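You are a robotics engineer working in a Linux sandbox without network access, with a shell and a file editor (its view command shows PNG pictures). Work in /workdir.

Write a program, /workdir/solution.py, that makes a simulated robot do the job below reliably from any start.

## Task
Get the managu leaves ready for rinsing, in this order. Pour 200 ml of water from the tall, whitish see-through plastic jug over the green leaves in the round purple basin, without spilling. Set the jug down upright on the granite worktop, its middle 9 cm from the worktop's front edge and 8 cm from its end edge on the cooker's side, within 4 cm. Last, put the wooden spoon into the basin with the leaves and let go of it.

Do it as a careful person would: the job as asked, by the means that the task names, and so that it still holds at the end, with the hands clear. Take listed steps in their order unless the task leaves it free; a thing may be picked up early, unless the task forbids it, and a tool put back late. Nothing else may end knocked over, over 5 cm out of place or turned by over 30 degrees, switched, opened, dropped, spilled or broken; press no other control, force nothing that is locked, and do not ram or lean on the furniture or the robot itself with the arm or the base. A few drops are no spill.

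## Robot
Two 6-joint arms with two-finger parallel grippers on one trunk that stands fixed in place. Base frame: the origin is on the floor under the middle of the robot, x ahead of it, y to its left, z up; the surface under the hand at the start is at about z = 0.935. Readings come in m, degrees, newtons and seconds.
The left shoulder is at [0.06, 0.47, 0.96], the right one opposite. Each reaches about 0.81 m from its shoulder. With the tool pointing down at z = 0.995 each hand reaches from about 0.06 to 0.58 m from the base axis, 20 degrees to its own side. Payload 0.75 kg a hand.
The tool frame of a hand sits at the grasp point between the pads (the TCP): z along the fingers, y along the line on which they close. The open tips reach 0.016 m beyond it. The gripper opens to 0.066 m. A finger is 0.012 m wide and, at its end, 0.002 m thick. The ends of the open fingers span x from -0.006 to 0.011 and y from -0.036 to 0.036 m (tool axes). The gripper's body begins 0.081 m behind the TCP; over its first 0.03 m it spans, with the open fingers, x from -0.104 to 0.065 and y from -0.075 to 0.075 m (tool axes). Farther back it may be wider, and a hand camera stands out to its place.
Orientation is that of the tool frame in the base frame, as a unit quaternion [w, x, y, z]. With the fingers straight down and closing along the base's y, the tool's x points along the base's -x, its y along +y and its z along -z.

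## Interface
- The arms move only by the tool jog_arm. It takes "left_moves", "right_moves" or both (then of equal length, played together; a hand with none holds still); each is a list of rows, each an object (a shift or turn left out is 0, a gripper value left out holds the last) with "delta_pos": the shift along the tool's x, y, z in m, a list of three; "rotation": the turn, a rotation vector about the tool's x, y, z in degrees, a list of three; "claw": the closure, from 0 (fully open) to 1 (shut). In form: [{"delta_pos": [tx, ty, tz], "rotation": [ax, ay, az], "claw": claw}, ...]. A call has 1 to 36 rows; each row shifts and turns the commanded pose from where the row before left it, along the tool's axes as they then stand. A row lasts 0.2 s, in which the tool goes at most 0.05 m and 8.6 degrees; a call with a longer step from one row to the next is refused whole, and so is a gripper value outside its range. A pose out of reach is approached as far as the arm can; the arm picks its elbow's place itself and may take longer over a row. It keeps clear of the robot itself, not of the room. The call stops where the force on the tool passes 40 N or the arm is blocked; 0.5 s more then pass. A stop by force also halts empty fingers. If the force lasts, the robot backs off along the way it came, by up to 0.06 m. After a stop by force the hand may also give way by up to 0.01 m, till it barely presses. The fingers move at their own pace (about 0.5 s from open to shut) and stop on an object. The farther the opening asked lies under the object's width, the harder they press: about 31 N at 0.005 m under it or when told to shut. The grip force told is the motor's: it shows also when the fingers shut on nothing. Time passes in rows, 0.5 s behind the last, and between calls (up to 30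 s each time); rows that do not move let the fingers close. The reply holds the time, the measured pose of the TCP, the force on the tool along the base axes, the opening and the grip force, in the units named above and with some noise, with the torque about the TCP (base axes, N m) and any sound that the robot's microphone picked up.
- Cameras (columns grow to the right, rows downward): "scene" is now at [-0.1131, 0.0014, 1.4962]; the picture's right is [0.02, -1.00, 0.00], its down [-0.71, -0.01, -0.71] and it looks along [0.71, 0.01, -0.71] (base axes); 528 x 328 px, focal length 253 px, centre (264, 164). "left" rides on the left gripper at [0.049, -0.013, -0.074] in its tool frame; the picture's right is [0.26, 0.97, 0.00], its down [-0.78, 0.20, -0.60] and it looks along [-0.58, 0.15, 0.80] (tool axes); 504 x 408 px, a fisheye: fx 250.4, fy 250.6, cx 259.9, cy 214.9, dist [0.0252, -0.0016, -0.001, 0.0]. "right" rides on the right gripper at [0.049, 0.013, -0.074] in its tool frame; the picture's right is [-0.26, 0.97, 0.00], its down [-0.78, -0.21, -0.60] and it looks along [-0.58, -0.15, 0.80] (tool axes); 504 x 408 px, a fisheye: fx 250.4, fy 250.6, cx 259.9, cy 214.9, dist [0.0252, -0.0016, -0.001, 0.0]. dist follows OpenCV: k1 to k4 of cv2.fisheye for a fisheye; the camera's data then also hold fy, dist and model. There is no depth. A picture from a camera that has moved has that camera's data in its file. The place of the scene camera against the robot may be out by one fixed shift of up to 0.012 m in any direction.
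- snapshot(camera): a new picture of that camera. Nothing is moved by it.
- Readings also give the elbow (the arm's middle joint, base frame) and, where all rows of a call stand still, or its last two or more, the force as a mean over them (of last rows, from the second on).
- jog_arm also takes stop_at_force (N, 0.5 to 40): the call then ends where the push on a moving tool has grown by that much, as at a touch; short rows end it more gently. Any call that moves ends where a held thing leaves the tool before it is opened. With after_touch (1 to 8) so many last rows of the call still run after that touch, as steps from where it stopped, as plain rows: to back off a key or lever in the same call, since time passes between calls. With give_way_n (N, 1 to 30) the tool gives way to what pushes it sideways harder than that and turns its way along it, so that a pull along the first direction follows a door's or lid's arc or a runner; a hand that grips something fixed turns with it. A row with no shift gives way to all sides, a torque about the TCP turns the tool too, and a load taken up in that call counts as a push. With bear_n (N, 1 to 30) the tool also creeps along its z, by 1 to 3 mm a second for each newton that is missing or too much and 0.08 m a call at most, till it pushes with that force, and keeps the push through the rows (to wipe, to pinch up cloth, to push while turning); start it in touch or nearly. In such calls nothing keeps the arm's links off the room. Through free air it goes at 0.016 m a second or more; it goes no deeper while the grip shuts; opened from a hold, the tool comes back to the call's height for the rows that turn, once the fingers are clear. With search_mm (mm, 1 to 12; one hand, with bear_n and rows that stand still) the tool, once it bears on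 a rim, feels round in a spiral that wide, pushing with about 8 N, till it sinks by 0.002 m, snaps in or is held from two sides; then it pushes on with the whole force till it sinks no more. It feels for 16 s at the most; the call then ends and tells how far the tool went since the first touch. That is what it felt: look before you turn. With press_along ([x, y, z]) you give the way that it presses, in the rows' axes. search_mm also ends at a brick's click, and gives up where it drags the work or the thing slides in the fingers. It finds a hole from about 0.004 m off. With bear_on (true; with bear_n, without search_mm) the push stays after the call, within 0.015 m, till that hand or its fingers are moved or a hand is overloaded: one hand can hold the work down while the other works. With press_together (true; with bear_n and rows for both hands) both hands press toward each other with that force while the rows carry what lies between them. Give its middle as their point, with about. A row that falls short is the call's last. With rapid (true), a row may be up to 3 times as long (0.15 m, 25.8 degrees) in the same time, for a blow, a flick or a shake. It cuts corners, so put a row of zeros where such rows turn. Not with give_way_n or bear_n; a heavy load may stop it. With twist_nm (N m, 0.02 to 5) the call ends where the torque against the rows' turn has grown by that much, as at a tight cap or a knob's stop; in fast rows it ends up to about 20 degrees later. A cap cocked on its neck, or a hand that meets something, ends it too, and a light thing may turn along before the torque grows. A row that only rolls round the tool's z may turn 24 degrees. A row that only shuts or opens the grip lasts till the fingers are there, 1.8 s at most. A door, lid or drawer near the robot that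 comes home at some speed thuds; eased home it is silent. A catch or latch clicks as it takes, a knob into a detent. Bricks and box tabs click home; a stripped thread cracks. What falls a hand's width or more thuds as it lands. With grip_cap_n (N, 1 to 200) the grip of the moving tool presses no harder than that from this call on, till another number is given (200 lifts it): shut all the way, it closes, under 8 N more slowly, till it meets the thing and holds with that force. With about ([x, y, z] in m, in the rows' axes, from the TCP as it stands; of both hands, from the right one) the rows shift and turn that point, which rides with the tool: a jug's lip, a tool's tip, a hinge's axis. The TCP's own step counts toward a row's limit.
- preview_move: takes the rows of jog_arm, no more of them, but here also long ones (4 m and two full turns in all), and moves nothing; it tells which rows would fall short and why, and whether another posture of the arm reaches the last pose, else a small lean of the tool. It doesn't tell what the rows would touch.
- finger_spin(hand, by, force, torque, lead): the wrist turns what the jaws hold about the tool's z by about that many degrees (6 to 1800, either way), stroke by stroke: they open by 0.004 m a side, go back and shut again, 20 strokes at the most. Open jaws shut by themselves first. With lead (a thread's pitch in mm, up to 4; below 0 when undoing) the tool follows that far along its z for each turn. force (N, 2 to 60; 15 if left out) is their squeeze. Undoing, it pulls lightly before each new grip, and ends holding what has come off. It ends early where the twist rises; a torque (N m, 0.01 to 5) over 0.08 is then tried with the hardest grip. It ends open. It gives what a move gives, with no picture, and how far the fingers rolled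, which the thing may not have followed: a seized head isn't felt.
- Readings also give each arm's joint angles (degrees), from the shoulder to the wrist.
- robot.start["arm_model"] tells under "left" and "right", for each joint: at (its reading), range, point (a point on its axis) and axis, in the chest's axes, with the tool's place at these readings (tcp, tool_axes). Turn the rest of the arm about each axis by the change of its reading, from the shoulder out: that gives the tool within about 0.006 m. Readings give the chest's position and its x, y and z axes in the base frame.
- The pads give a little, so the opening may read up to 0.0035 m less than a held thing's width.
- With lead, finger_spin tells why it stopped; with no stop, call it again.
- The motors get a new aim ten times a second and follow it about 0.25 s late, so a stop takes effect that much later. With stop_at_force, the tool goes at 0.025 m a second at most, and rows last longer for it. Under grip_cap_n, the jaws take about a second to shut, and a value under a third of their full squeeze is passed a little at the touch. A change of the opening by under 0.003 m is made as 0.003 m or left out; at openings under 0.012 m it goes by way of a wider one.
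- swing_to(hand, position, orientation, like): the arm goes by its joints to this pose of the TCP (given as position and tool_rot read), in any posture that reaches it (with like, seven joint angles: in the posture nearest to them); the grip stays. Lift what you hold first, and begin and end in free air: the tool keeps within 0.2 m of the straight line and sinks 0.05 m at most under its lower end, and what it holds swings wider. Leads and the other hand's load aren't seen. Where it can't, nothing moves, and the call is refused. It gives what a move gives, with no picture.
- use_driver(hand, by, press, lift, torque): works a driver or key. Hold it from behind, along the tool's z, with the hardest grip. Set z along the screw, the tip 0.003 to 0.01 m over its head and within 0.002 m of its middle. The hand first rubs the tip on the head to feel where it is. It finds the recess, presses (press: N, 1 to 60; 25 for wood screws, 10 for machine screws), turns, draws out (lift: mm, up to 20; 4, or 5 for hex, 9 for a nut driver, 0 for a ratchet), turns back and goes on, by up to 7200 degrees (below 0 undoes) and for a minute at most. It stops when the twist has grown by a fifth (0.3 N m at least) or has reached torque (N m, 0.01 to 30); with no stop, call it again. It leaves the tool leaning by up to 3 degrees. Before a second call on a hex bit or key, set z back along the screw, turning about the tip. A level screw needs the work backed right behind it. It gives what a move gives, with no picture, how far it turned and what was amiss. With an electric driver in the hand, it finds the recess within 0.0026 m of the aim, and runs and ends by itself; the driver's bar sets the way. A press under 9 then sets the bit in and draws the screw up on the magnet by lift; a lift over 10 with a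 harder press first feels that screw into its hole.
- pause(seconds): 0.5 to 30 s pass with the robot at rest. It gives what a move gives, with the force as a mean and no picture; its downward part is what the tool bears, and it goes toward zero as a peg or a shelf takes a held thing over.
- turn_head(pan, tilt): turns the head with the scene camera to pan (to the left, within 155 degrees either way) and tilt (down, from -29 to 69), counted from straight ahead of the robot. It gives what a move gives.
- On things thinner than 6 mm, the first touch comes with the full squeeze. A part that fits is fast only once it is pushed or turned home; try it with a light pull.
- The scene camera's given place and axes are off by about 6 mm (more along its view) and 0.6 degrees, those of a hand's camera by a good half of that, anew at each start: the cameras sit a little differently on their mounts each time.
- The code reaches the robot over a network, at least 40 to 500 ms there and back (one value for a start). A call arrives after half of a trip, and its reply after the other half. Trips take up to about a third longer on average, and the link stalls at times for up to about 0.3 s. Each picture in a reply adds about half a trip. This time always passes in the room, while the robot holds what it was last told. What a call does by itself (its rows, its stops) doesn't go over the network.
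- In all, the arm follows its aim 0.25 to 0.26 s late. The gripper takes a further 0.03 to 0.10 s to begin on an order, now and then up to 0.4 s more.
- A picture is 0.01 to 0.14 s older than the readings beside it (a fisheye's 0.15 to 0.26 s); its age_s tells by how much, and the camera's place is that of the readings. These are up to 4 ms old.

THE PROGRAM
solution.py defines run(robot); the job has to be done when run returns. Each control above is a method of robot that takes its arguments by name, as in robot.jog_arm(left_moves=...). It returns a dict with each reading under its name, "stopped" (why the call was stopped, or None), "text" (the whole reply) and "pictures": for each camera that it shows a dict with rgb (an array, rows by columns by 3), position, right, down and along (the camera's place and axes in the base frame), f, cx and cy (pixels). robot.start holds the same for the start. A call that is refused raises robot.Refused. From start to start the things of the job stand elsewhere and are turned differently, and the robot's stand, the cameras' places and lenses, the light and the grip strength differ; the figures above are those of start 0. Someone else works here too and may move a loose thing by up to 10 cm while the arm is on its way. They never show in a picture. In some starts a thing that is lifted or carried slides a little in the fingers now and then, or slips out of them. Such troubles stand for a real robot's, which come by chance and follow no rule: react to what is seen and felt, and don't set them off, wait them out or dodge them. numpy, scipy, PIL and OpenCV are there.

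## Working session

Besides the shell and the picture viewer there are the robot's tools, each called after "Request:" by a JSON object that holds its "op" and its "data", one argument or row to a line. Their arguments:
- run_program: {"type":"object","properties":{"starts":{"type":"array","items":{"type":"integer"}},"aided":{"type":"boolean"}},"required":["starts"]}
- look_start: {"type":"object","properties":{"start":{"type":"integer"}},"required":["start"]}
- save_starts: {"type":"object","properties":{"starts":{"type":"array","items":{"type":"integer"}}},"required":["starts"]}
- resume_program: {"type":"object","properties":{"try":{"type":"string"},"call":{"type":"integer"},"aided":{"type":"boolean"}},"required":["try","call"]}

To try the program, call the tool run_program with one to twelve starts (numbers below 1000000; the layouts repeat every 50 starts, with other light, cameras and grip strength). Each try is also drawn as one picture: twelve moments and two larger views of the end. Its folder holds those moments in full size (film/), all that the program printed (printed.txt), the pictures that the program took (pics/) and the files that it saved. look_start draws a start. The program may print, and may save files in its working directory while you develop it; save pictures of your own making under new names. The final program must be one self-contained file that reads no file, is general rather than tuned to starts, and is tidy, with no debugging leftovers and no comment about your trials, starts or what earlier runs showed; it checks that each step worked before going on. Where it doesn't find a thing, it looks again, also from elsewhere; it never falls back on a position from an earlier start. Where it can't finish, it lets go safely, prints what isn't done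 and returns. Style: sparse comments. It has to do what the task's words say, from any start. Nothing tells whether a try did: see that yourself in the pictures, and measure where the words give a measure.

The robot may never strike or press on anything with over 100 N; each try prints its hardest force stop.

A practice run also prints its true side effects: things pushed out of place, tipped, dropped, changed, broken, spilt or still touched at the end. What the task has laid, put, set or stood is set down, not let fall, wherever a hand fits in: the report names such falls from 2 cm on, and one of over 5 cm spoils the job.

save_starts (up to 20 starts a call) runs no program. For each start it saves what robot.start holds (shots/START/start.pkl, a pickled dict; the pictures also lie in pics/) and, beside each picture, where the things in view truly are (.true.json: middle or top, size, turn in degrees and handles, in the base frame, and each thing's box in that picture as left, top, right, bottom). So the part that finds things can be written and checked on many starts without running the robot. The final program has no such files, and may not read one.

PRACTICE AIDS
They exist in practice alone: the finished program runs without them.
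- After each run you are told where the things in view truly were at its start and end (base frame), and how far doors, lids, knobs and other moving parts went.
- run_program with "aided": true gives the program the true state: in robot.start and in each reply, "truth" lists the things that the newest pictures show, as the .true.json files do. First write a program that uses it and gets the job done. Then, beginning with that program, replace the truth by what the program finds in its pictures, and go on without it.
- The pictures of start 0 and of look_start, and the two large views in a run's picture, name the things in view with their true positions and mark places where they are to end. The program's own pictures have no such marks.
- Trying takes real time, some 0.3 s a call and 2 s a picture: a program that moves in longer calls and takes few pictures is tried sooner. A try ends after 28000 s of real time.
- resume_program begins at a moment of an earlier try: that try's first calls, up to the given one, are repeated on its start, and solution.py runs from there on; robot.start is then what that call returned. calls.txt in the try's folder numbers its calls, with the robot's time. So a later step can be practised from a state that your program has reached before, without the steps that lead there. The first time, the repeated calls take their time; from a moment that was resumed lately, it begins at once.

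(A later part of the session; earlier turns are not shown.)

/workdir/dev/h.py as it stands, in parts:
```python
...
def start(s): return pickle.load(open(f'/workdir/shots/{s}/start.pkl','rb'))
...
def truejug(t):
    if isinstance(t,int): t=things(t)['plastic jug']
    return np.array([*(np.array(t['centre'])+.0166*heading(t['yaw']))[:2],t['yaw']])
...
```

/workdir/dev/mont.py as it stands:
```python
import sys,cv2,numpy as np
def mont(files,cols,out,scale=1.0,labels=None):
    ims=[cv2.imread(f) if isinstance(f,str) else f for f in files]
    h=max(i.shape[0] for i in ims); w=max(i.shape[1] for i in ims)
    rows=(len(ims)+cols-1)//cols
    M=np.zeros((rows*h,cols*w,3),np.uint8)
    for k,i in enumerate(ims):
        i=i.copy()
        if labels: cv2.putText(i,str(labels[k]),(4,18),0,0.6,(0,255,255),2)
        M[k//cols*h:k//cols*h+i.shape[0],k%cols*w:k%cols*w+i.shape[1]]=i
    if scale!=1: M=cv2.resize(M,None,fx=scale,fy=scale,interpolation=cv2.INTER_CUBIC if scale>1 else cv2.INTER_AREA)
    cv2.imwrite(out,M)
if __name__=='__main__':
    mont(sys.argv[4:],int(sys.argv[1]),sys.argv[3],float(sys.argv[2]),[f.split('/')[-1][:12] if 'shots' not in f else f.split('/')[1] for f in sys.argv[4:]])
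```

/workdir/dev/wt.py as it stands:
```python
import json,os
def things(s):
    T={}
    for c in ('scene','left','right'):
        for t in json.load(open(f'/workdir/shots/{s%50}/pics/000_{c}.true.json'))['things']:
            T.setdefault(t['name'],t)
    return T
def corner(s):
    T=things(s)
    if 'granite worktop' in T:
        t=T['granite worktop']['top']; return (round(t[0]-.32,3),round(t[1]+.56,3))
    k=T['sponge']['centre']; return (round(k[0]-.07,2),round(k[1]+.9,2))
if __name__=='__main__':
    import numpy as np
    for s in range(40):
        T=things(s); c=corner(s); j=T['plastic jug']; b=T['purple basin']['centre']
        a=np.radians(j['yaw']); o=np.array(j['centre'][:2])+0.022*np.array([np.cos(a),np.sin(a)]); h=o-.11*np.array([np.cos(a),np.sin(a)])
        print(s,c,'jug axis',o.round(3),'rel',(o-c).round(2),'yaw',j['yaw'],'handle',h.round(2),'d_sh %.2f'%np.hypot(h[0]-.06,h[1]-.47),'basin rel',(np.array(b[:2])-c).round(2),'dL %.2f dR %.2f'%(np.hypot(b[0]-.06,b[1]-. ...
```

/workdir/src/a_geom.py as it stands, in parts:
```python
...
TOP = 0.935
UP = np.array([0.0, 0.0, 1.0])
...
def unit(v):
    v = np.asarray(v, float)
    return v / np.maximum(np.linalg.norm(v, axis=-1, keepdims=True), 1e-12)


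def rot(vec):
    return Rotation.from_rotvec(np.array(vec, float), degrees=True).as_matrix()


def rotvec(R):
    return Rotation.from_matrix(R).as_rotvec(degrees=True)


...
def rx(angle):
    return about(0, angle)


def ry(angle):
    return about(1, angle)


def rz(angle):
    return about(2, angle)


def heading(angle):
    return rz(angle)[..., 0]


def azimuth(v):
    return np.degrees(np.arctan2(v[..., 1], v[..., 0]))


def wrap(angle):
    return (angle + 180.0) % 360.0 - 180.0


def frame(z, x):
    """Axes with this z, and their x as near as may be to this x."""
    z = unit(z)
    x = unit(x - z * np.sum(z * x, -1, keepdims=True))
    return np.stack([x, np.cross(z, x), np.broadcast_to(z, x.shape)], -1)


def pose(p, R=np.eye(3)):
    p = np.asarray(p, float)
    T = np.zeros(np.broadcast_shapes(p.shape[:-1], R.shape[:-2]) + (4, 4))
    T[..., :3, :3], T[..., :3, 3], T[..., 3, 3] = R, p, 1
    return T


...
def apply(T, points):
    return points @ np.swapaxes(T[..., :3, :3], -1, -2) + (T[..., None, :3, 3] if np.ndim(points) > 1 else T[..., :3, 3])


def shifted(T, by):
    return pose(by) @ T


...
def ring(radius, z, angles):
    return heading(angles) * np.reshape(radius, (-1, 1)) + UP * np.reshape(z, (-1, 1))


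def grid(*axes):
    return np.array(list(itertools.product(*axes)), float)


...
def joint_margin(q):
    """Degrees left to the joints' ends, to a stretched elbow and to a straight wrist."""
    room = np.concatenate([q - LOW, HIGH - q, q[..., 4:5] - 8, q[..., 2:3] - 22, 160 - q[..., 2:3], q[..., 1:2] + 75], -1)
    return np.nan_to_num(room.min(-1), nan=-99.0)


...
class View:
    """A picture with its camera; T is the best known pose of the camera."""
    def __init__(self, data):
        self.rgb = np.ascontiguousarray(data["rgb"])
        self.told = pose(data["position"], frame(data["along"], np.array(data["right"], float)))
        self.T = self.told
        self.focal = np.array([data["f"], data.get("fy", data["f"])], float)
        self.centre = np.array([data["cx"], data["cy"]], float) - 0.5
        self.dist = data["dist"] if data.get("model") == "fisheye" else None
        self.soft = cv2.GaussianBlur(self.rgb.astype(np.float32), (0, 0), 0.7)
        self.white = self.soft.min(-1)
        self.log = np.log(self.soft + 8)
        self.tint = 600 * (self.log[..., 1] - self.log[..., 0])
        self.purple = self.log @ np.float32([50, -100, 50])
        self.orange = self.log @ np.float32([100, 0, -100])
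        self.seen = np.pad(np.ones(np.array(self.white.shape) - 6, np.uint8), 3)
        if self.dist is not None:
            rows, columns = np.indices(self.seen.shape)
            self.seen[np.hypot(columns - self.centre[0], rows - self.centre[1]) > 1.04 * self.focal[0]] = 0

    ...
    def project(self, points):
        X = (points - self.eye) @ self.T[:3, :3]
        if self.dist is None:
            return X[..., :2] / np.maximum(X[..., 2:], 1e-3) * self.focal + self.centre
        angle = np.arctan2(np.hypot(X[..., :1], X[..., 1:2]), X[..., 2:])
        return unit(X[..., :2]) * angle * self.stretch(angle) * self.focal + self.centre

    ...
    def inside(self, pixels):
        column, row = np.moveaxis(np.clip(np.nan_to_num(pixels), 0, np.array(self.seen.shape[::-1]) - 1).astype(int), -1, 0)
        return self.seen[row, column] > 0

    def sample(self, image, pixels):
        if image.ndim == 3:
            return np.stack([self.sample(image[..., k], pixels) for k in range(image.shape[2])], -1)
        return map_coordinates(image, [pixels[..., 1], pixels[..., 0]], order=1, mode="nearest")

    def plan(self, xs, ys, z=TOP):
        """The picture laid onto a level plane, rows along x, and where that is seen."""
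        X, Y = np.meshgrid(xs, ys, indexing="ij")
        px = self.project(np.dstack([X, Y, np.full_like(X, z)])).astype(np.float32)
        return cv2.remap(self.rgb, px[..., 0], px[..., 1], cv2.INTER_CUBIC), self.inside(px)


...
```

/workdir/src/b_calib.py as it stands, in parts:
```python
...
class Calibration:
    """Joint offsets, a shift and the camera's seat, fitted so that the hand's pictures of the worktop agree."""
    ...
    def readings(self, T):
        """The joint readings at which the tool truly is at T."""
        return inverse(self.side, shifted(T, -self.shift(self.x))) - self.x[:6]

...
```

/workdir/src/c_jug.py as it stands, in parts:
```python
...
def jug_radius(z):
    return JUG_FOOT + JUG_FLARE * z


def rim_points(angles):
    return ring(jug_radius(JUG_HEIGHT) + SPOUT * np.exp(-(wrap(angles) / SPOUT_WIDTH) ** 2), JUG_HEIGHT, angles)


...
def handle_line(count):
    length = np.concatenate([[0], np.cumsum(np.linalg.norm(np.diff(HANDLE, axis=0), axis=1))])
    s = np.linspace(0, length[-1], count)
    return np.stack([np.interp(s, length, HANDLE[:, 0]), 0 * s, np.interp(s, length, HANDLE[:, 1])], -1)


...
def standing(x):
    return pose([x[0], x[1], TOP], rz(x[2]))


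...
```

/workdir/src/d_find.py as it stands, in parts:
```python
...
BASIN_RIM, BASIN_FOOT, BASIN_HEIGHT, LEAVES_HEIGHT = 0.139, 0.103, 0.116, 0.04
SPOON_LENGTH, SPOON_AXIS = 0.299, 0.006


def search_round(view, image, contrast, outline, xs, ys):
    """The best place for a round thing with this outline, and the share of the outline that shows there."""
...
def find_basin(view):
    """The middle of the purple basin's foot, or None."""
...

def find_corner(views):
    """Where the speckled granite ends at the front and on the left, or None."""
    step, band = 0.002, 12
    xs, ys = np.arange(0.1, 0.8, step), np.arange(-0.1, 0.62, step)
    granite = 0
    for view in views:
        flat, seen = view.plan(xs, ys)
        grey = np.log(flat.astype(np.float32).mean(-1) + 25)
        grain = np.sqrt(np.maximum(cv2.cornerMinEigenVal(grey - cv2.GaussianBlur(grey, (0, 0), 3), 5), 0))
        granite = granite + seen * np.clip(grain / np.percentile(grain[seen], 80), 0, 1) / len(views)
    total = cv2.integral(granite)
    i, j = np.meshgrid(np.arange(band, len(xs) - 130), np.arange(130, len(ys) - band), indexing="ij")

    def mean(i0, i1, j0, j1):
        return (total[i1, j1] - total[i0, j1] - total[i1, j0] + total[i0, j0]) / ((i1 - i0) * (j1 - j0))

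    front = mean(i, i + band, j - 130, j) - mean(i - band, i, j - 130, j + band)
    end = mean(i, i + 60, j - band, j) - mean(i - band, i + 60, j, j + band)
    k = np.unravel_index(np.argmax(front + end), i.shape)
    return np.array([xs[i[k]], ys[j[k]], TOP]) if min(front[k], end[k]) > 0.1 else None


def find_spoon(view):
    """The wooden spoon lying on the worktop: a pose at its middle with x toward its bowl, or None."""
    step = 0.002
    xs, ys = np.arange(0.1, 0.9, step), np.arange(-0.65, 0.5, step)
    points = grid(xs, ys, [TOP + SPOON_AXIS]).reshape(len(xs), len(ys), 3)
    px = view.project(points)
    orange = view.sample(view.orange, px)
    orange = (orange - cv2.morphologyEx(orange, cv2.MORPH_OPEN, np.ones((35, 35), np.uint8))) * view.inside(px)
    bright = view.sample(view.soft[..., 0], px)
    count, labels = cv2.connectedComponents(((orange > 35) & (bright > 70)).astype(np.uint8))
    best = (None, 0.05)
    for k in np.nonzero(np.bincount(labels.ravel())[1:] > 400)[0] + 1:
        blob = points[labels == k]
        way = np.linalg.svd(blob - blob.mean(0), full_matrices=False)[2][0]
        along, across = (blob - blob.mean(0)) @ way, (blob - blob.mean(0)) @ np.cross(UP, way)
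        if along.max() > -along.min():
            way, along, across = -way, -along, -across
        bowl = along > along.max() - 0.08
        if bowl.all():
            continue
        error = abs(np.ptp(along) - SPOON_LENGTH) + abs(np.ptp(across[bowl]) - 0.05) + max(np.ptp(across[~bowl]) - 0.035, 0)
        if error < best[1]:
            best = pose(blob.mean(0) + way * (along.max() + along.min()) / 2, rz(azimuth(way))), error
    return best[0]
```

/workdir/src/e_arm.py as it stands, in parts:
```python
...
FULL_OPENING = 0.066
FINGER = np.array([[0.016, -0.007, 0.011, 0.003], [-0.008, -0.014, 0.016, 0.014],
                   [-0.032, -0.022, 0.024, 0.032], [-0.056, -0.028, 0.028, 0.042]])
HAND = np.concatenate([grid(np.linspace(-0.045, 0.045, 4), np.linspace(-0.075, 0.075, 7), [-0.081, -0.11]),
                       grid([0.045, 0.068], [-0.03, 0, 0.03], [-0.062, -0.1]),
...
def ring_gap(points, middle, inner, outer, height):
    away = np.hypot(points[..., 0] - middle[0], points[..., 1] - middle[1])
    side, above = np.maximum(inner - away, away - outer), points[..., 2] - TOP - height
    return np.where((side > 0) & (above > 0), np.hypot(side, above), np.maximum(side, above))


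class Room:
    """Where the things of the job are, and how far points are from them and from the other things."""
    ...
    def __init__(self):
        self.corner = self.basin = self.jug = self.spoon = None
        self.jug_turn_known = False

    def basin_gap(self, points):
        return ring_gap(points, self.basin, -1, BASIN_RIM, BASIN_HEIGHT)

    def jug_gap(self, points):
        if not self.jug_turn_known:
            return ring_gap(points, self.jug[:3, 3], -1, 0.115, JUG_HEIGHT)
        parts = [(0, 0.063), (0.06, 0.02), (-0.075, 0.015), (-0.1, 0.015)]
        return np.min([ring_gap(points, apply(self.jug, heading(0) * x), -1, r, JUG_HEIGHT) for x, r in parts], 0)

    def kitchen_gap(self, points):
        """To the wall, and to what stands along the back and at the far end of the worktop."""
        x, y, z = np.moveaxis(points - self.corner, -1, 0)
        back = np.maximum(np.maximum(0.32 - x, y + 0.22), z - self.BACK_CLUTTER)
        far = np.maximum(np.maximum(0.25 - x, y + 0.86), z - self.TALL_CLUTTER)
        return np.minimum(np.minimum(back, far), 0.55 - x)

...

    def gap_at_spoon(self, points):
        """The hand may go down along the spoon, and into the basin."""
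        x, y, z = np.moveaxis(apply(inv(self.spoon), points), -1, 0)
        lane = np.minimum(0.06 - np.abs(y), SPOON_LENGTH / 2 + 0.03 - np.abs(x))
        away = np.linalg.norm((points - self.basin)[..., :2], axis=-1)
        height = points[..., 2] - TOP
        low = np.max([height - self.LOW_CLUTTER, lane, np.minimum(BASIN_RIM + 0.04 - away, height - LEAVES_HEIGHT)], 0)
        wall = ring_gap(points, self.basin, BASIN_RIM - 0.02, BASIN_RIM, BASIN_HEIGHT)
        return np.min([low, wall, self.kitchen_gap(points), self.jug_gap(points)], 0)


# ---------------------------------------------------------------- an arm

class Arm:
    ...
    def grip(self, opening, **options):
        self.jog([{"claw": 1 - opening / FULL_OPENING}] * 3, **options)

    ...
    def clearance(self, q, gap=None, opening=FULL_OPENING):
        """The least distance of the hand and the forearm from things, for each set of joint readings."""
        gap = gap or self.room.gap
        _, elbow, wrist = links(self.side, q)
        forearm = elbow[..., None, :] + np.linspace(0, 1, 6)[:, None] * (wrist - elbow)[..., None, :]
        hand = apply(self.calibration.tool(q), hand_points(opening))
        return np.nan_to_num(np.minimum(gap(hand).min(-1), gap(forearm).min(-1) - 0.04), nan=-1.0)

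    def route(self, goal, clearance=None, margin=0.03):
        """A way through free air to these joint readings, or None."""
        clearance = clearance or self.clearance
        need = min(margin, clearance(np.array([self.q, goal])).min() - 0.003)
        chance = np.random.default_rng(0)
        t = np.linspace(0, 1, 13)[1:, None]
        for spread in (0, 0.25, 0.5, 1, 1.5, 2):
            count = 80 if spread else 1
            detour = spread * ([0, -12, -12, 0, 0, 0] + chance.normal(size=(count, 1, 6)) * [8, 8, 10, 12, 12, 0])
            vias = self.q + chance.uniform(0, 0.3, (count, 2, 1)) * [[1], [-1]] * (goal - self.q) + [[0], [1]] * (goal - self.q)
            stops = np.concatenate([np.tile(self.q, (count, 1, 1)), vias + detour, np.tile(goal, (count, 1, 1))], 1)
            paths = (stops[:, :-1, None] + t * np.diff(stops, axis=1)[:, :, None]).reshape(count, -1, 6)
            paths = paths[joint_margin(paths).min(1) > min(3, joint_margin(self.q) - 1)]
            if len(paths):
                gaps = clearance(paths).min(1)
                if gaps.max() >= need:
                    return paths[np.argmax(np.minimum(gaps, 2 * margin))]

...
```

View /workdir/dev/a.png

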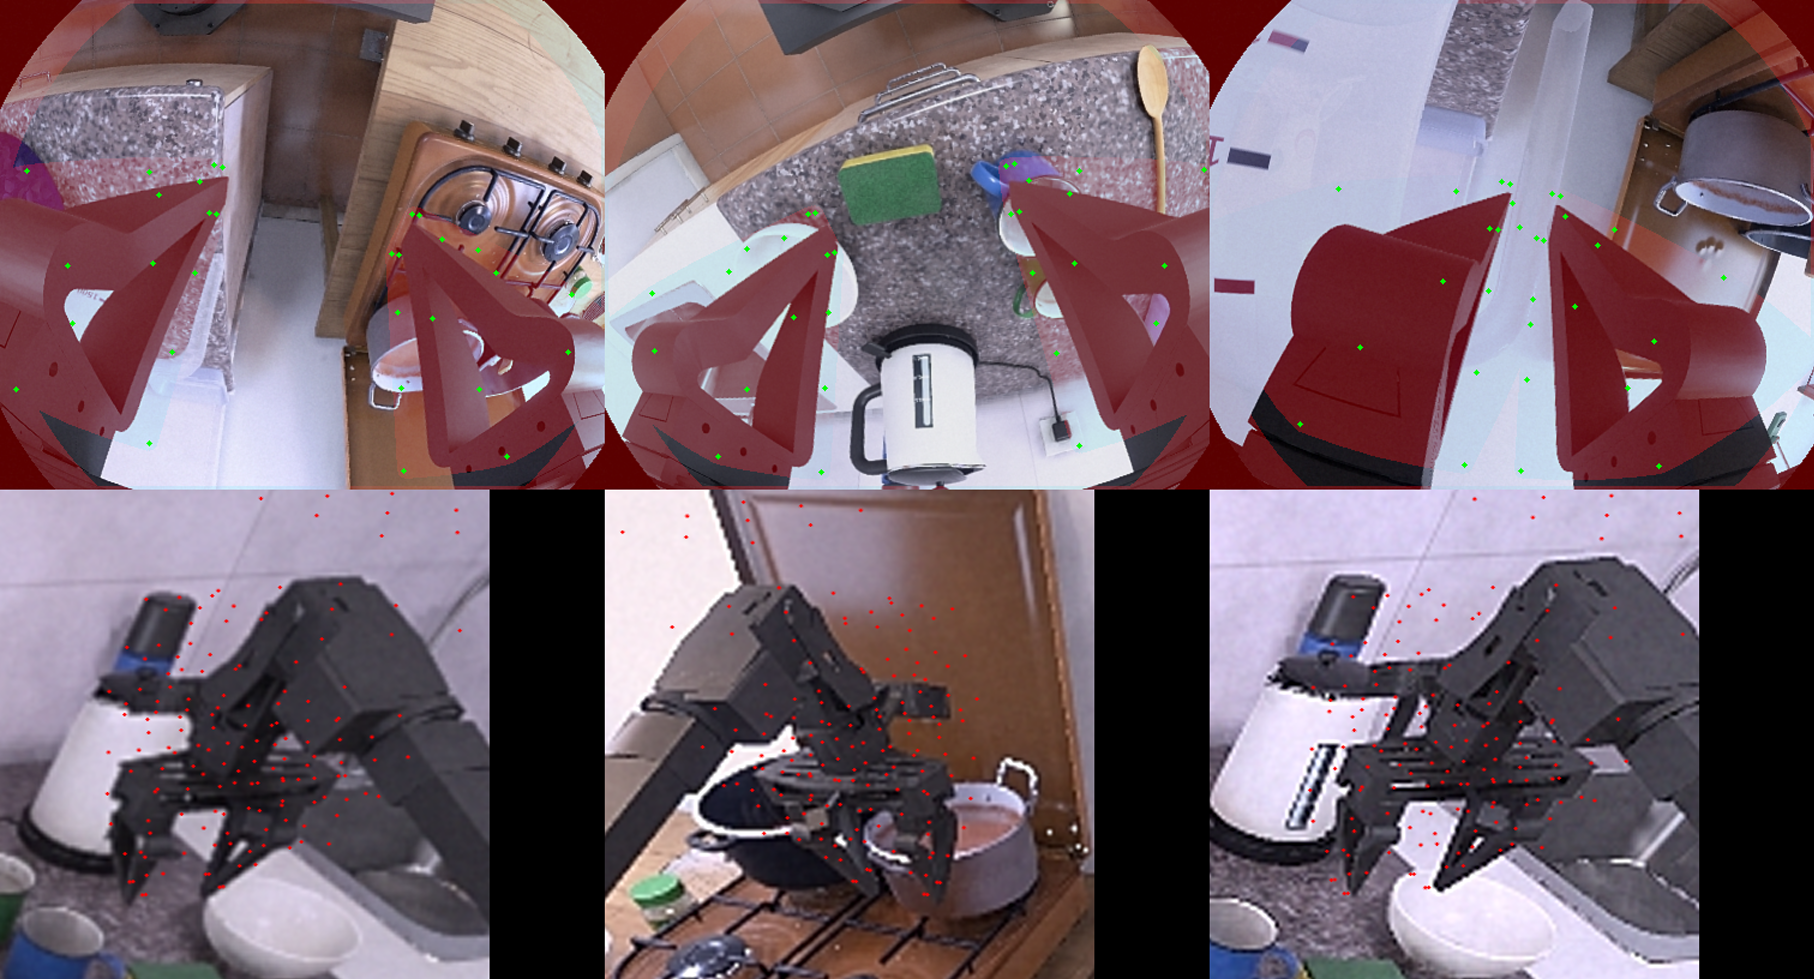

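```bash
cd /workdir; python3 - <<'E'
p='/workdir/src/e_arm.py'; s=open(p).read()
s=s.replace("""FINGER = np.array([[0.016, -0.007, 0.011, 0.003], [-0.008, -0.014, 0.016, 0.014],
                   [-0.032, -0.022, 0.024, 0.032], [-0.056, -0.028, 0.028, 0.042]])
HAND = np.concatenate([grid(np.linspace(-0.045, 0.045, 4),""","""FINGER = np.array([[0.016, -0.005, 0.006, 0.003], [-0.008, -0.009, 0.01, 0.014],
                   [-0.032, -0.016, 0.017, 0.034], [-0.062, -0.022, 0.022, 0.04]])
HAND = np.concatenate([grid([-0.035, 0, 0.035],""")
s=s.replace("""    def route(self, goal""","""    def ease(self, poses, gap, opening=FULL_OPENING):
        \"\"\"For each path of tool poses, its room to the joints' ends and to things: 1 is ample, under 0 is none.\"\"\"
        q = self.calibration.readings(poses)
        ease = np.array(joint_margin(q).min(-1) / 15)
        ease[ease > 0] = np.minimum(ease[ease > 0], self.clearance(q[ease > 0], gap, opening).min(-1) / 0.025)
        return np.minimum(ease, 1)

    def route(self, goal""")
open(p,'w').write(s)
p='/workdir/src/a_geom.py'; s=open(p).read()
s=s.replace("> 1.04 * self.focal[0]","> 1.1 * self.focal[0]")
open(p,'w').write(s)
E
cat > src/f_plan.py <<'E'


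# ---------------------------------------------------------------- planning

JUG_POINTS = np.concatenate([ring(jug_radius(z), z, np.arange(0, 360, 20.0)) for z in np.arange(0, 0.2, 0.035)]
                            + [rim_points(np.arange(0, 360, 20.0)), handle_line(8) - [0.006, 0, 0]])
SPOON_POINTS = grid(np.linspace(-0.15, 0.15, 9), [0], [-0.008])
HANDLE_OPENING, RIM_OPENING, SPOON_OPENING = 0.038, 0.036, 0.04
HOVER, STAND_OFF, LAST_TILT = 0.025, 0.08, 88


def backed(T, by):
    return T @ pose(np.multiply.outer(by, -UP))


def coming_in(T, by=STAND_OFF):
    """The poses on the last stretch to each pose T."""
    return backed(T[..., None, :, :], np.array([by, by / 2, 0]))


def handle_grip(lean):
    """In the jug's frame: one finger between handle and wall, pointing along the wall and down by lean."""
    z = rx(-lean)[:, 1]
    return pose(np.array([-0.106, 0, 0.16]) + 0.003 * z, frame(z, -UP))


def rim_grip(angle, lean, flip):
    depth = JUG_HEIGHT - 0.012
    wall = pose(ring(jug_radius(depth) - JUG_WALL / 2, depth, 0.0)[0], ry(np.degrees(JUG_FLARE)))
    return pose(np.zeros(3), rz(angle)) @ wall @ pose(np.zeros(3), rx(180 + lean) @ rz(90 + flip))


def spoon_grip(along, lean, flip):
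    R = ry(180 - lean) @ rz(flip)
    tips = np.stack([along, 0 * along, 0.005 * np.abs(np.sin(np.radians(lean))) - SPOON_AXIS], -1)
    return pose(tips - 0.016 * R[..., 2], R)


def pouring(spot, bearing, tilt):
    """The jug on its way from upright beside the basin to pouring, with its lip over spot."""
    back = np.interp(tilt, [0, 30, 50, 65], [0.125, 0.08, 0.035, 0])
    height = np.interp(tilt, [0, 30, 50, 65], [JUG_HEIGHT + HOVER, 0.225, 0.205, 0.185])
    lip = spot - np.multiply.outer(back, heading(bearing)) + np.multiply.outer(height, UP)
    return pose(lip, rz(bearing) @ ry(tilt)) @ pose(-LIP)


def lying(basin, bearing, roll):
    """The spoon with its bowl on the leaves and its handle on the basin's rim."""
    run, rise = 0.19, BASIN_HEIGHT - LEAVES_HEIGHT
    R = rz(bearing) @ ry(np.degrees(np.arctan2(rise, run))) @ rx(roll)
    rim = basin - (BASIN_RIM - 0.01) * heading(bearing) + (BASIN_HEIGHT + SPOON_AXIS) * UP
    return pose(rim + (np.hypot(run, rise) + 0.015 - SPOON_LENGTH / 2) * R[..., 0], R)


def jug_ease(room, jugs):
    points = apply(jugs, JUG_POINTS)
    return np.minimum(room.basin_gap(points), room.kitchen_gap(points)).min((-1, -2)) / 0.02


def plan_pour(arm, room, grip, keep=None):
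    """The ease of the best way to pour with this grip, the spot under the lip, and the bearing."""
    best = (-9, None, None)
    for bearing, short, aside in itertools.product(np.arange(-140, -59, 8) if keep is None else [keep], (0.035, 0.055), (0, 0.025)):
        spot = room.basin - short * heading(bearing) - aside * heading(bearing + 90)
        jugs = pouring(spot, bearing, np.linspace(0, LAST_TILT, 12))
        ease = min(arm.ease(jugs @ grip, room.gap_without_jug, 0.02), jug_ease(room, jugs))
        ease -= abs(bearing + 100) / 300 + 5 * (short - 0.035 + aside)
        best = max(best, (ease, spot, bearing), key=lambda plan: plan[0])
    return best


def taking_ease(arm, room, jugs, grip):
    """The ease of coming to standing jugs with this grip and of lifting them."""
    T = jugs @ grip
    way = np.concatenate([coming_in(T), shifted(T, UP * 0.04)[..., None, :, :]], -3)
    return arm.ease(way, room.gap_without_jug, HANDLE_OPENING)


def plan_carry(arm, room, start, ends, grip):
    """The ease of the best way to carry the upright jug from start to one of the ends, and its poses."""
    t = np.linspace(0, 1, 15)[:, None]
    paths = []
    for end, swerve in itertools.product(ends, (0, 0.05)):
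        middle = (start[:3, 3] + end[:3, 3]) / 2
        line = start[:3, 3] + t * (end - start)[:3, 3] + swerve * np.sin(np.pi * t) * unit((middle - room.basin) * [1, 1, 0])
        paths.append(pose(line, rot(t * rotvec(end[:3, :3] @ start[:3, :3].T)) @ start[:3, :3]))
    paths = np.array(paths)
    spare = max(1 - jug_ease(room, start[None]), 0)
    ease = np.minimum(arm.ease(paths @ grip, room.gap_without_jug, 0.02), jug_ease(room, paths) + spare)
    ease = ease - 0.05 * (np.arange(len(paths)) % 2) - 0.001 * np.abs(rotvec(paths[:, -1, :3, :3] @ start[:3, :3].T)[:, 2])
    return ease.max(), paths[np.argmax(ease)]


def plan_turn(arm, room, places, worth):
    """A grip on the rim and a way to shift the jug to one of the places; worth rates jugs that stand there."""
    yaw = azimuth(room.jug[:3, 0])
    choices = grid(range(len(places)), np.arange(-190, 191, 10))
    t = np.linspace(0, 1, 13)
    lines = room.jug[:3, 3] + t[:, None] * (places[choices[:, 0].astype(int), None] - room.jug[:3, 3])
    paths = pose(lines + HOVER * UP, rz(yaw + t * choices[:, 1:]))
    spare = max(1 - jug_ease(room, room.jug[None]), 0)
    value = np.minimum(worth(shifted(paths[:, -1], -HOVER * UP)), jug_ease(room, paths) + spare)
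    value -= np.abs(choices[:, 1]) / 600 + np.linalg.norm(lines[:, -1] - lines[:, 0], axis=1) / 2
    angle, lean, flip = grid([a for a in range(45, 316, 15) if abs(a - 180) > 20], range(-45, 46, 15), (0, 180)).T
    grips = rim_grip(angle, lean, flip)
    fit = np.minimum(arm.ease(coming_in(room.jug @ grips, 0.06), room.gap, None), 1 - (lean / 70) ** 2)
    grips, fit = grips[fit > 0.2], fit[fit > 0.2]
    best = (0, None, None)
    for k in np.argsort(-value)[:60]:
        if value[k] <= best[0] or not len(grips):
            break
        way = np.concatenate([paths[k] @ grips[:, None], coming_in(shifted(paths[k, -1], -HOVER * UP) @ grips, 0.06)], 1)
        ease = value[k] * np.maximum(np.minimum(arm.ease(way, room.gap_without_jug, 0.02), fit), 0) ** 0.5
        best = max(best, (ease.max(), grips[np.argmax(ease)], paths[k]), key=lambda plan: plan[0])
    return best


def laying_ease(arm, room, grips):
    """For each grip on the spoon, the ease of the best way to lay it into the basin, and the spoon's pose there."""
    bearing, roll = grid(range(0, 360, 10), (0, -15, 15, -30, 30)).T
    spoons = lying(room.basin, bearing, roll)
    T = spoons @ grips[:, None]
    way = np.concatenate([coming_in(T, 0.06), shifted(T, UP * 0.1)[:, :, None]], 2)
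    ease = arm.ease(way, room.gap_at_spoon, 0.03) - (roll / 50) ** 2
    handle_end = apply(spoons, heading(180) * SPOON_LENGTH / 2)
    ease = np.minimum(ease, np.minimum(room.kitchen_gap(handle_end), room.jug_gap(handle_end)) / 0.03)
    return ease.max(1), spoons[np.argmax(ease, 1)]


def plan_spoon(arm, room):
    """The ease of the best grip for taking the spoon and laying it into the basin, and that grip."""
    along, lean, flip = grid(np.arange(-0.125, 0.04, 0.02), range(-50, 61, 10), (0, 180)).T
    grips = spoon_grip(along, lean, flip)
    T = room.spoon @ grips
    way = np.concatenate([coming_in(T), shifted(T, UP * 0.13)[:, None]], 1)
    ease = arm.ease(way, room.gap_at_spoon, SPOON_OPENING)
    if ease.max() <= 0:
        return 0, None
    ease[ease > 0] = np.minimum(ease[ease > 0], laying_ease(arm, room, grips[ease > 0])[0])
    ease = ease * (1 - (lean / 120) ** 2 - 8 * (along - 0.02) ** 2)
    return ease.max(), grips[np.argmax(ease)]
E
cat > dev/feas.py <<'E'
exec(open('/workdir/dev/h.py').read())
class Fake: pass
rng=np.random.default_rng(int(sys.argv[1])); jit=float(sys.argv[2])
for s in range(40):
    r=Fake(); r.start=start(s); room=Room(); T=things(s); t0=time.time()
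    L,R=Arm(r,'left',room),Arm(r,'right',room)
    if jit:
        for a in (L,R): a.calibration.x[:6]=rng.normal(size=6)*Calibration.SPREAD[:6]*[0,0,0,1,1,1]
    room.corner=np.array([*corner(s),TOP]); room.basin=np.array([*T['purple basin']['centre'][:2],TOP]); room.jug=standing(truejug(s)); room.jug_turn_known=True
    sp=T['wooden spoon']; room.spoon=pose([*sp['centre'][:2],TOP+SPOON_AXIS],rz(sp['yaw']))
    goal=room.corner+[.09,-.08,0]; downs=pose(goal,rz(np.arange(-180,0,10.)))
    P={l:plan_pour(L,room,handle_grip(l)) for l in (30,22,15,8)}
    D={l:taking_ease(L,room,downs,handle_grip(l)).max() for l in P}
    worth=lambda J:np.max([np.minimum(taking_ease(L,room,J,handle_grip(l)),min(P[l][0],D[l])) for l in P],0)
    w=worth(room.jug[None])[0]; top=max(min(P[l][0],D[l]) for l in P); msg=''
    if w<0.6*top:
        j=room.jug[:3,3]; e,g,path=plan_turn(L,room,np.array([j,(j+goal)/2,goal,goal+[.06,0,0]]),worth)
        msg='TURN %.2f'%e+(' to %d at %s gz %.2f'%(azimuth(path[-1,:3,0]),(path[-1,:2,3]-goal[:2]).round(2),g[2,2]) if e>0 else '')
    room.jug=standing([*goal[:2],-90]); e,g=plan_spoon(R,room)
    print(s,'yaw %d'%truejug(s)[2],'pour',[int(100*P[l][0]) for l in P],int(P[15][2]),'down %.2f'%min(D.values()),'w %.2f'%w,msg,'| spoon %.2f'%e,g is not None and ('%.2f %d'%(g[0,3],np.degrees(np.arcsin(g[0,2])))),'%.0fs'%(time.time()-t0))
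E
python3 dev/feas.py 0 0
```

```text
0 yaw -86 pour [95, 94, 94, 97] -84 down 1.00 w 0.96  | spoon 0.00 False 0s
1 yaw -176 pour [31, 43, 68, 90] -100 down 1.00 w 0.90  | spoon 0.00 0.02 -10 0s
2 yaw -11 pour [81, 57, 87, 100] -100 down 1.00 w -0.63 TURN 0.91 to -51 at [ 0.03 -0.03] gz -0.96 | spoon 0.00 False 0s
3 yaw 157 pour [79, 76, 90, 100] -100 down 1.00 w -0.11 TURN 0.96 to 157 at [0.03 0.01] gz -0.96 | spoon 0.00 False 0s
4 yaw 10 pour [100, 97, 97, 97] -92 down 1.00 w -6.60 TURN 0.90 to -40 at [ 0.13 -0.03] gz -0.96 | spoon 0.00 -0.06 0 0s
5 yaw -19 pour [97, 84, 94, 94] -84 down 1.00 w 0.63  | spoon 0.00 -0.04 -10 0s
6 yaw -89 pour [97, 84, 94, 94] -84 down 1.00 w 0.88  | spoon 0.00 False 0s
7 yaw 11 pour [-660, 17, 4, 49] -124 down 1.00 w -6.60 TURN 0.39 to -29 at [ 0.12 -0.  ] gz -0.87 | spoon 0.00 False 0s
8 yaw 81 pour [88, 88, 84, 94] -84 down 1.00 w -6.60 TURN 0.67 to -179 at [0.07 0.01] gz -0.87 | spoon 0.00 -0.06 -10 0s
9 yaw -124 pour [80, 59, 89, 100] -100 down 1.00 w 1.00  | spoon 0.00 False 0s
10 yaw 9 pour [98, 98, 97, 100] -92 down 1.00 w -1.36 TURN 0.90 to -41 at [0.12 0.03] gz -0.96 | spoon 0.00 0.04 0 0s
11 yaw -72 pour [88, 79, 91, 97] -92 down 1.00 w 0.97  | spoon 0.00 False 0s
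12 yaw -89 pour [97, 92, 92, 94] -76 down 1.00 w 0.97  | spoon -0.00 -0.00 0 0s
13 yaw 176 pour [94, 87, 97, 100] -92 down 1.00 w -6.60 TURN 0.91 to 176 at [0.08 0.01] gz -0.96 | spoon 0.00 False 0s
14 yaw -136 pour [14, 40, 27, 85] -108 down 1.00 w 0.85  | spoon 0.00 False 0s
15 yaw 0 pour [97, 94, 94, 94] -84 down 1.00 w -0.93 TURN 0.89 to -40 at [0.08 0.01] gz -0.96 | spoon 0.00 False 0s
16 yaw -120 pour [82, 71, 87, 97] -92 down 1.00 w 0.97  | spoon 0.00 False 0s
17 yaw -83 pour [-15, 42, 8, 77] -124 down 1.00 w 0.78  | spoon 0.00 -0.03 9 0s
18 yaw -172 pour [97, 94, 94, 97] -84 down 1.00 w 0.97  | spoon 0.00 False 0s
19 yaw 180 pour [92, 92, 84, 97] -92 down 1.00 w 0.69  | spoon -0.00 -0.08 -10 0s
20 yaw 168 pour [-660, 52, 79, 60] -124 down 1.00 w -6.60 TURN 0.69 to -172 at [0. 0.] gz -0.87 | spoon 0.00 False 0s
21 yaw -169 pour [94, 87, 97, 100] -92 down 1.00 w 1.00  | spoon 0.00 False 0s
22 yaw -108 pour [97, 92, 92, 94] -76 down 1.00 w 0.97  | spoon 0.00 False 0s
23 yaw 20 pour [69, 79, 48, 87] -124 down 1.00 w -6.60 TURN 0.74 to -50 at [ 0.04 -0.01] gz -0.96 | spoon 0.00 False 0s
24 yaw 90 pour [94, 87, 97, 98] -92 down 1.00 w -6.60 TURN 0.85 to 160 at [-0.04  0.03] gz -0.96 | spoon 0.00 False 0s
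25 yaw -53 pour [100, 97, 97, 97] -92 down 1.00 w 1.00  | spoon 0.00 False 0s
26 yaw -170 pour [97, 94, 94, 97] -84 down 1.00 w 0.97  | spoon 0.00 False 0s
27 yaw -175 pour [17, 38, 38, 77] -132 down 1.00 w 0.78  | spoon 0.00 0.04 -10 0s
28 yaw 17 pour [92, 92, 87, 97] -92 down 1.00 w -6.60 TURN 0.75 to -43 at [0.08 0.01] gz -0.87 | spoon 0.00 False 0s
29 yaw -1 pour [94, 92, 83, 97] -84 down 1.00 w -6.60 TURN 0.89 to -41 at [ 0.03 -0.04] gz -0.96 | spoon 0.00 False 0s
30 yaw -81 pour [-660, -660, -660, -58] -100 down 1.00 w -0.58 TURN 0.00 | spoon 0.00 False 0s
31 yaw -93 pour [69, 71, 40, 87] -124 down 1.00 w 0.73  | spoon 0.00 False 0s
32 yaw 180 pour [92, 92, 84, 97] -92 down 1.00 w 0.69  | spoon 0.00 False 0s
33 yaw -100 pour [-23, 61, 15, 77] -124 down 1.00 w 0.78  | spoon 0.00 -0.02 -10 0s
34 yaw -172 pour [88, 87, 97, 97] -92 down 1.00 w 0.97  | spoon 0.00 False 0s
35 yaw -171 pour [97, 92, 92, 94] -76 down 1.00 w 0.97  | spoon 0.00 False 0s
36 yaw 6 pour [97, 84, 94, 94] -84 down 1.00 w -1.54 TURN 0.87 to -44 at [ 0.06 -0.01] gz -0.96 | spoon -0.00 -0.10 -10 0s
37 yaw 97 pour [94, 86, 97, 97] -92 down 1.00 w -6.60 TURN 0.73 to 167 at [0.06 0.  ] gz -0.87 | spoon 0.00 False 0s
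38 yaw 1 pour [97, 97, 94, 97] -84 down 1.00 w -0.97 TURN 0.89 to -39 at [ 0.05 -0.04] gz -0.96 | spoon 0.00 False 0s
39 yaw -109 pour [68, 78, 62, 84] -124 down 1.00 w 0.69  | spoon 0.00 False 0s
```

```bash
cd /workdir; python3 - <<'E'
p='/workdir/src/e_arm.py'; s=open(p).read()
a=s.index("    def gap_at_spoon"); b=s.index("# ---------------------------------------------------------------- an arm")
s=s[:a]+'''    def map_free(self, views):
        """Note how far each place on the worktop is from where something other than the spoon may stand."""
        places = grid(PLAN_X, PLAN_Y, [TOP]).reshape(len(PLAN_X), len(PLAN_Y), 3)
        x, y, _ = np.moveaxis(apply(inv(self.spoon), places), -1, 0)
        free = cv2.blur(granite_map(views), (7, 7)) > 0.3
        free |= (np.abs(y) < 0.035) & (np.abs(x) < SPOON_LENGTH / 2 + 0.015)
        free |= (places[..., 0] < self.corner[0] + 0.02) | (self.basin_gap(places) < 0)
        free = cv2.morphologyEx(free.astype(np.uint8), cv2.MORPH_CLOSE, np.ones((15, 15), np.uint8))
        self.free = cv2.distanceTransform(free, cv2.DIST_L2, 5) * PLAN_STEP

    def gap_at_spoon(self, points):
        """The hand may go down to the bare worktop, and into the basin."""
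        cells = np.nan_to_num((points[..., :2] - [PLAN_X[0], PLAN_Y[0]]) / PLAN_STEP)
        free = self.free[tuple(np.moveaxis(np.clip(cells, 0, np.array(self.free.shape) - 1).astype(int), -1, 0))]
        low = np.maximum(points[..., 2] - TOP - self.LOW_CLUTTER, free - 0.002)
        wall = ring_gap(points, self.basin, BASIN_RIM - 0.02, BASIN_RIM, BASIN_HEIGHT)
        return np.min([low, wall, self.kitchen_gap(points), self.jug_gap(points)], 0)


'''+s[b:]
s=s.replace("self.corner = self.basin = self.jug = self.spoon = None","self.corner = self.basin = self.jug = self.spoon = self.free = None")
open(p,'w').write(s)

p='/workdir/src/d_find.py'; s=open(p).read()
a=s.index("def find_corner"); b=s.index("def find_spoon")
s=s[:a]+'''def granite_map(views):
    """From 0 to 1, how speckled each place of the plan looks in the picture that shows it best."""
    granite = 0
    for view in views:
        flat, seen = view.plan(PLAN_X, PLAN_Y)
        grey = np.log(flat.astype(np.float32).mean(-1) + 25)
        grain = cv2.cornerMinEigenVal(grey - cv2.GaussianBlur(grey, (0, 0), 3), 5)
        colour = cv2.blur(flat, (5, 5)).astype(float) + 1
        grain = np.sqrt(np.maximum(grain, 0)) * (colour.min(-1) > 0.62 * colour.max(-1))
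        granite = np.maximum(granite, seen * np.clip(grain / np.percentile(grain[seen], 92), 0, 1))
    return granite


def find_corner(views):
    """Where the speckled granite ends at the front and on the left, or None."""
    total, band = cv2.integral(granite_map(views)), 12
    i, j = np.meshgrid(np.arange(band, 250), np.arange(len(PLAN_Y) - 300, len(PLAN_Y) - 3 * band), indexing="ij")

    def mean(i0, i1, j0, j1):
        return (total[i1, j1] - total[i0, j1] - total[i1, j0] + total[i0, j0]) / ((i1 - i0) * (j1 - j0))

    front = mean(i, i + band, j - 200, j) - mean(i - band, i, j - 200, j + band)
    end = mean(i, i + 60, j - band, j) - mean(i - band, i + 60, j, j + band)
    beyond = mean(i, i + 40, j, j + 3 * band)
    k = np.unravel_index(np.argmax(2 * front + end - beyond), i.shape)
    return np.array([PLAN_X[i[k]], PLAN_Y[j[k]], TOP]) if min(front[k], end[k]) > 0.1 else None


'''+s[b:]
s=s.replace("SPOON_LENGTH, SPOON_AXIS = 0.299, 0.006\n","SPOON_LENGTH, SPOON_AXIS = 0.299, 0.006\nPLAN_STEP = 0.002\nPLAN_X, PLAN_Y = np.arange(0.08, 0.9, PLAN_STEP), np.arange(-0.65, 0.65, PLAN_STEP)\n")
a=s.index("def find_spoon")
s=s[:a]+'''def find_spoon(view):
    """The wooden spoon lying on the worktop: a pose at its middle with x toward its bowl, or None."""
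    points = grid(PLAN_X, PLAN_Y, [TOP + SPOON_AXIS]).reshape(len(PLAN_X), len(PLAN_Y), 3)
    px = view.project(points)
    orange = view.sample(view.orange, px)
    orange = (orange - cv2.morphologyEx(orange, cv2.MORPH_OPEN, np.ones((35, 35), np.uint8))) * view.inside(px)
    labels = cv2.connectedComponents(((orange > 35) & (view.sample(view.soft[..., 0], px) > 70)).astype(np.uint8))[1]
    best = (None, 0.05)
    for k in np.nonzero(np.bincount(labels.ravel())[1:] > 400)[0] + 1:
        blob = points[labels == k]
        middle = blob.mean(0)
        way = np.linalg.svd(blob - middle, full_matrices=False)[2][0]
        way *= -np.sign(np.sum(((blob - middle) @ way) ** 3))
        along, across = (blob - middle) @ way, (blob - middle) @ np.cross(UP, way)
        bowl = along > along.max() - 0.085
        if np.ptp(along) > 0.17:
            error = abs(np.ptp(along) - SPOON_LENGTH) / 3 + abs(np.ptp(across[bowl]) - 0.05) + max(np.ptp(across[~bowl]) - 0.03, 0)
            if error < best[1]:
                best = pose(middle + way * (along.max() - SPOON_LENGTH / 2), rz(azimuth(way))), error
    return best[0]
'''
open(p,'w').write(s)
p='/workdir/src/f_plan.py'; s=open(p).read()
s=s.replace("(0.035, 0.055), (0, 0.025)):","(0.035, 0.06), (0, 0.02, 0.04)):")
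s=s.replace("ease -= abs(bearing + 100) / 300 + 5 * (short - 0.035 + aside)","ease *= 1 - abs(bearing + 100) / 300 - 6 * (short - 0.035 + aside)")
open(p,'w').write(s)
p='dev/feas.py'; s=open(p).read()
s=s.replace("(30,22,15,8)","(16,8,0)").replace("P[15]","P[8]")
s=s.replace("e,g=plan_spoon(R,room)","""X,Y=np.meshgrid(PLAN_X,PLAN_Y,indexing='ij'); room.free=np.maximum(np.min([np.hypot(X-room.corner[0]-a,Y-room.corner[1]-b)-.05 for a,b in ((.11,-.78),(.24,-.76),(.07,-.9),(.356,-.49))],0),0); e,g=plan_spoon(R,room)""")
open(p,'w').write(s)
E
cat > dev/t.py <<'E'
exec(open('/workdir/dev/h.py').read())
R=[]
for s in range(40):
    d=start(s); v=View(d['pictures']['scene']); T=things(s)
    b=find_basin(v); c=find_corner([v]); sp=find_spoon(v)
    f=lambda a,b: [999,999] if a is None else ((np.array(a)[:2]-np.array(b)[:2])*1000).round().astype(int)
    R.append([*f(b,T['purple basin']['centre']),*f(c,corner(s)),*f(None if sp is None else sp[:3,3],T['wooden spoon']['centre']),999 if sp is None else int(wrap(azimuth(sp[:3,0])-T['wooden spoon']['yaw']))])
print(np.array(R).T)
E
python3 dev/t.py; python3 dev/feas.py 0 0 | cut -c1-120
```

```text
[[-14 -27 -11 -18  -3 -12 -22 -16 -10 -15 -16 -21 -10 -10  -9 -12 -17 -17 -10 -27 -11 -16  -3 -10 -26 -10  -9 -20  24  -8 -15 -34 -21 -20 -18 -20 -27 -27  -6  -7]
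 [  5   2   6  10   0 -11  -6   1   2   3  -3  -4   2  -9  -1  -7  10  -1   7   2  -4  -5  -9   6   4   3   0   1  -8  -6  -5   3   3   2  -4   1   2   2   2   4]
 [-14 -26 -14 -22  -2 -12 -26 -22 -14 -18 -18 -24 -14 -10 -12 -12 -22 -18  -8 -30 -20 -20  -6 -12 -22 -20  -8 -20   0 -18 -14 -32 -20 -22 -18 -20 -24 -28  -8 -16]
 [ 22   8   8  68  18  -4  12   6  20   4  94  -2   8  92   4  82  32   0  18  12   6  -2   2  18 -86  90  12   4   4  -8   0  -4   4   6   4   8   0   6  12  94]
 [ -5 -17   1 -15   9   0 -16  -4   5  -3  -5   0   7   4   2  -5  -3 -12   6 -25   1 -13   9   2 -29   0   1  -7  19   4  -7 -19 -18  -4  -4  -7  -9 -13   4   7]
 [  6   3   4  14   2  -8  -3  -2  -1   7  -4  -6   4 -12  -2  -3  12   3  12   6  -5  -1  -7   5  13   4   0  -2 -11  -6  -5  12   8   3  -6   3   8   0   4   5]
 [  0   0   0   0   0   0   0   0   0   1   0   0   0  -1   0  -1   0   0   0  -1   0   0   0   0   0   0   0   0   0   0   0   1   0   1   0   0   0   0   0   0]]
0 yaw -86 pour [94, 97, 97] -92 down 1.00 w 0.95  | spoon 0.46 0.02 -30 1s
1 yaw -176 pour [61, 88, 100] -100 down 1.00 w 1.00  | spoon 0.27 -0.10 -19 2s
2 yaw -11 pour [83, 100, 100] -100 down 1.00 w -0.85 TURN 0.91 to -51 at [ 0.03 -0.03] gz -0.96 | spoon 0.05 -0.10 -10 1
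3 yaw 157 pour [85, 100, 100] -100 down 1.00 w 0.74  | spoon 0.58 -0.14 60 1s
4 yaw 10 pour [97, 97, 100] -92 down 1.00 w -6.60 TURN 0.88 to -50 at [ 0.13 -0.03] gz -0.96 | spoon 0.81 -0.11 29 2s
5 yaw -19 pour [94, 94, 97] -84 down 1.00 w 0.59  | spoon 0.23 -0.01 -49 1s
6 yaw -89 pour [94, 94, 97] -84 down 1.00 w 0.97  | spoon 0.72 -0.14 40 1s
7 yaw 11 pour [30, 61, 85] -100 down 1.00 w -6.60 TURN 0.67 to -39 at [ 0.12 -0.  ] gz -0.87 | spoon 0.13 -0.10 -19 0s
8 yaw 81 pour [82, 94, 97] -84 down 1.00 w -6.60 TURN 0.70 to -179 at [0.07 0.01] gz -0.87 | spoon -0.05 0.01 20 1s
9 yaw -124 pour [86, 100, 100] -100 down 1.00 w 1.00  | spoon 0.90 0.02 -10 2s
10 yaw 9 pour [97, 100, 100] -100 down 1.00 w -1.53 TURN 0.90 to -41 at [0.12 0.03] gz -0.96 | spoon 0.90 0.02 -10 2s
11 yaw -72 pour [85, 97, 97] -92 down 1.00 w 0.97  | spoon 0.64 -0.01 -39 1s
12 yaw -89 pour [92, 94, 94] -84 down 1.00 w 0.49 TURN 0.88 to -59 at [ 0.   -0.02] gz -0.96 | spoon -0.02 -0.12 -30 1s
13 yaw 176 pour [97, 100, 100] -100 down 1.00 w -6.60 TURN 0.91 to 176 at [0.08 0.01] gz -0.96 | spoon 0.72 -0.14 40 2s
14 yaw -136 pour [51, 82, 97] -108 down 1.00 w 0.97  | spoon 1.00 0.02 0 4s
15 yaw 0 pour [94, 94, 97] -84 down 1.00 w -1.09 TURN 0.89 to -40 at [0.08 0.01] gz -0.96 | spoon 0.72 -0.14 40 1s
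16 yaw -120 pour [85, 97, 100] -92 down 1.00 w 1.00  | spoon 0.00 False 0s
17 yaw -83 pour [34, 73, 97] -100 down 1.00 w 0.97  | spoon 0.88 0.01 20 3s
18 yaw -172 pour [94, 97, 97] -92 down 1.00 w 0.97  | spoon 0.46 0.02 -30 1s
19 yaw 180 pour [85, 97, 97] -92 down 1.00 w 0.97  | spoon 0.73 -0.12 40 1s
20 yaw 168 pour [74, 63, 85] -92 down 1.00 w -6.60 TURN 0.74 to -172 at [ 0. -0.] gz -0.87 | spoon -0.00 -0.01 -49 1s
21 yaw -169 pour [97, 100, 100] -100 down 1.00 w 1.00  | spoon 0.89 0.00 40 2s
22 yaw -108 pour [92, 94, 94] -84 down 1.00 w 0.95  | spoon -0.01 0.01 9 0s
23 yaw 20 pour [53, 88, 100] -100 down 1.00 w -6.60 TURN 0.85 to -59 at [ 0.04 -0.01] gz -0.96 | spoon 0.81 -0.11 29 1s
24 yaw 90 pour [97, 98, 100] -100 down 1.00 w -1.54 TURN 0.85 to 160 at [-0.02  0.01] gz -0.96 | spoon 0.88 0.00 40 2s
25 yaw -53 pour [97, 97, 100] -92 down 1.00 w 1.00  | spoon 0.54 0.00 40 1s
26 yaw -170 pour [94, 97, 97] -92 down 1.00 w 0.97  | spoon 0.23 -0.01 -49 0s
27 yaw -175 pour [42, 74, 97] -108 down 1.00 w 0.97  | spoon 0.93 -0.01 29 3s
28 yaw 17 pour [81, 97, 99] -92 down 1.00 w -6.60 TURN 0.77 to -43 at [0.08 0.01] gz -0.87 | spoon 0.77 0.04 -19 1s
29 yaw -1 pour [79, 97, 97] -92 down 1.00 w -1.14 TURN 0.89 to -41 at [ 0.03 -0.04] gz -0.96 | spoon 0.23 -0.01 -49 0s
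30 yaw -81 pour [0, 13, 61] -108 down 1.00 w 0.61  | spoon -0.01 0.01 -49 0s
31 yaw -93 pour [50, 88, 100] -100 down 1.00 w 0.73  | spoon 0.88 0.00 -19 1s
32 yaw 180 pour [85, 97, 97] -92 down 1.00 w 0.97  | spoon 0.76 -0.12 40 1s
33 yaw -100 pour [32, 73, 93] -100 down 1.00 w 0.73  | spoon 0.25 0.04 0 1s
34 yaw -172 pour [97, 97, 100] -92 down 1.00 w 1.00  | spoon 0.77 0.04 -19 1s
35 yaw -171 pour [92, 94, 94] -84 down 1.00 w 0.95  | spoon -0.02 -0.02 0 0s
36 yaw 6 pour [94, 94, 97] -84 down 1.00 w -1.68 TURN 0.86 to -44 at [0.06 0.  ] gz -0.96 | spoon 0.23 -0.01 -49 1s
37 yaw 97 pour [97, 97, 97] -92 down 1.00 w -6.60 TURN 0.74 to -173 at [0.16 0.02] gz -0.87 | spoon 0.76 -0.12 40 1s
38 yaw 1 pour [94, 97, 97] -92 down 1.00 w -1.19 TURN 0.87 to -49 at [ 0.05 -0.04] gz -0.96 | spoon 0.46 0.02 -30 1s
39 yaw -109 pour [58, 85, 97] -92 down 1.00 w 0.62  | spoon -0.03 0.01 -49 0s
```

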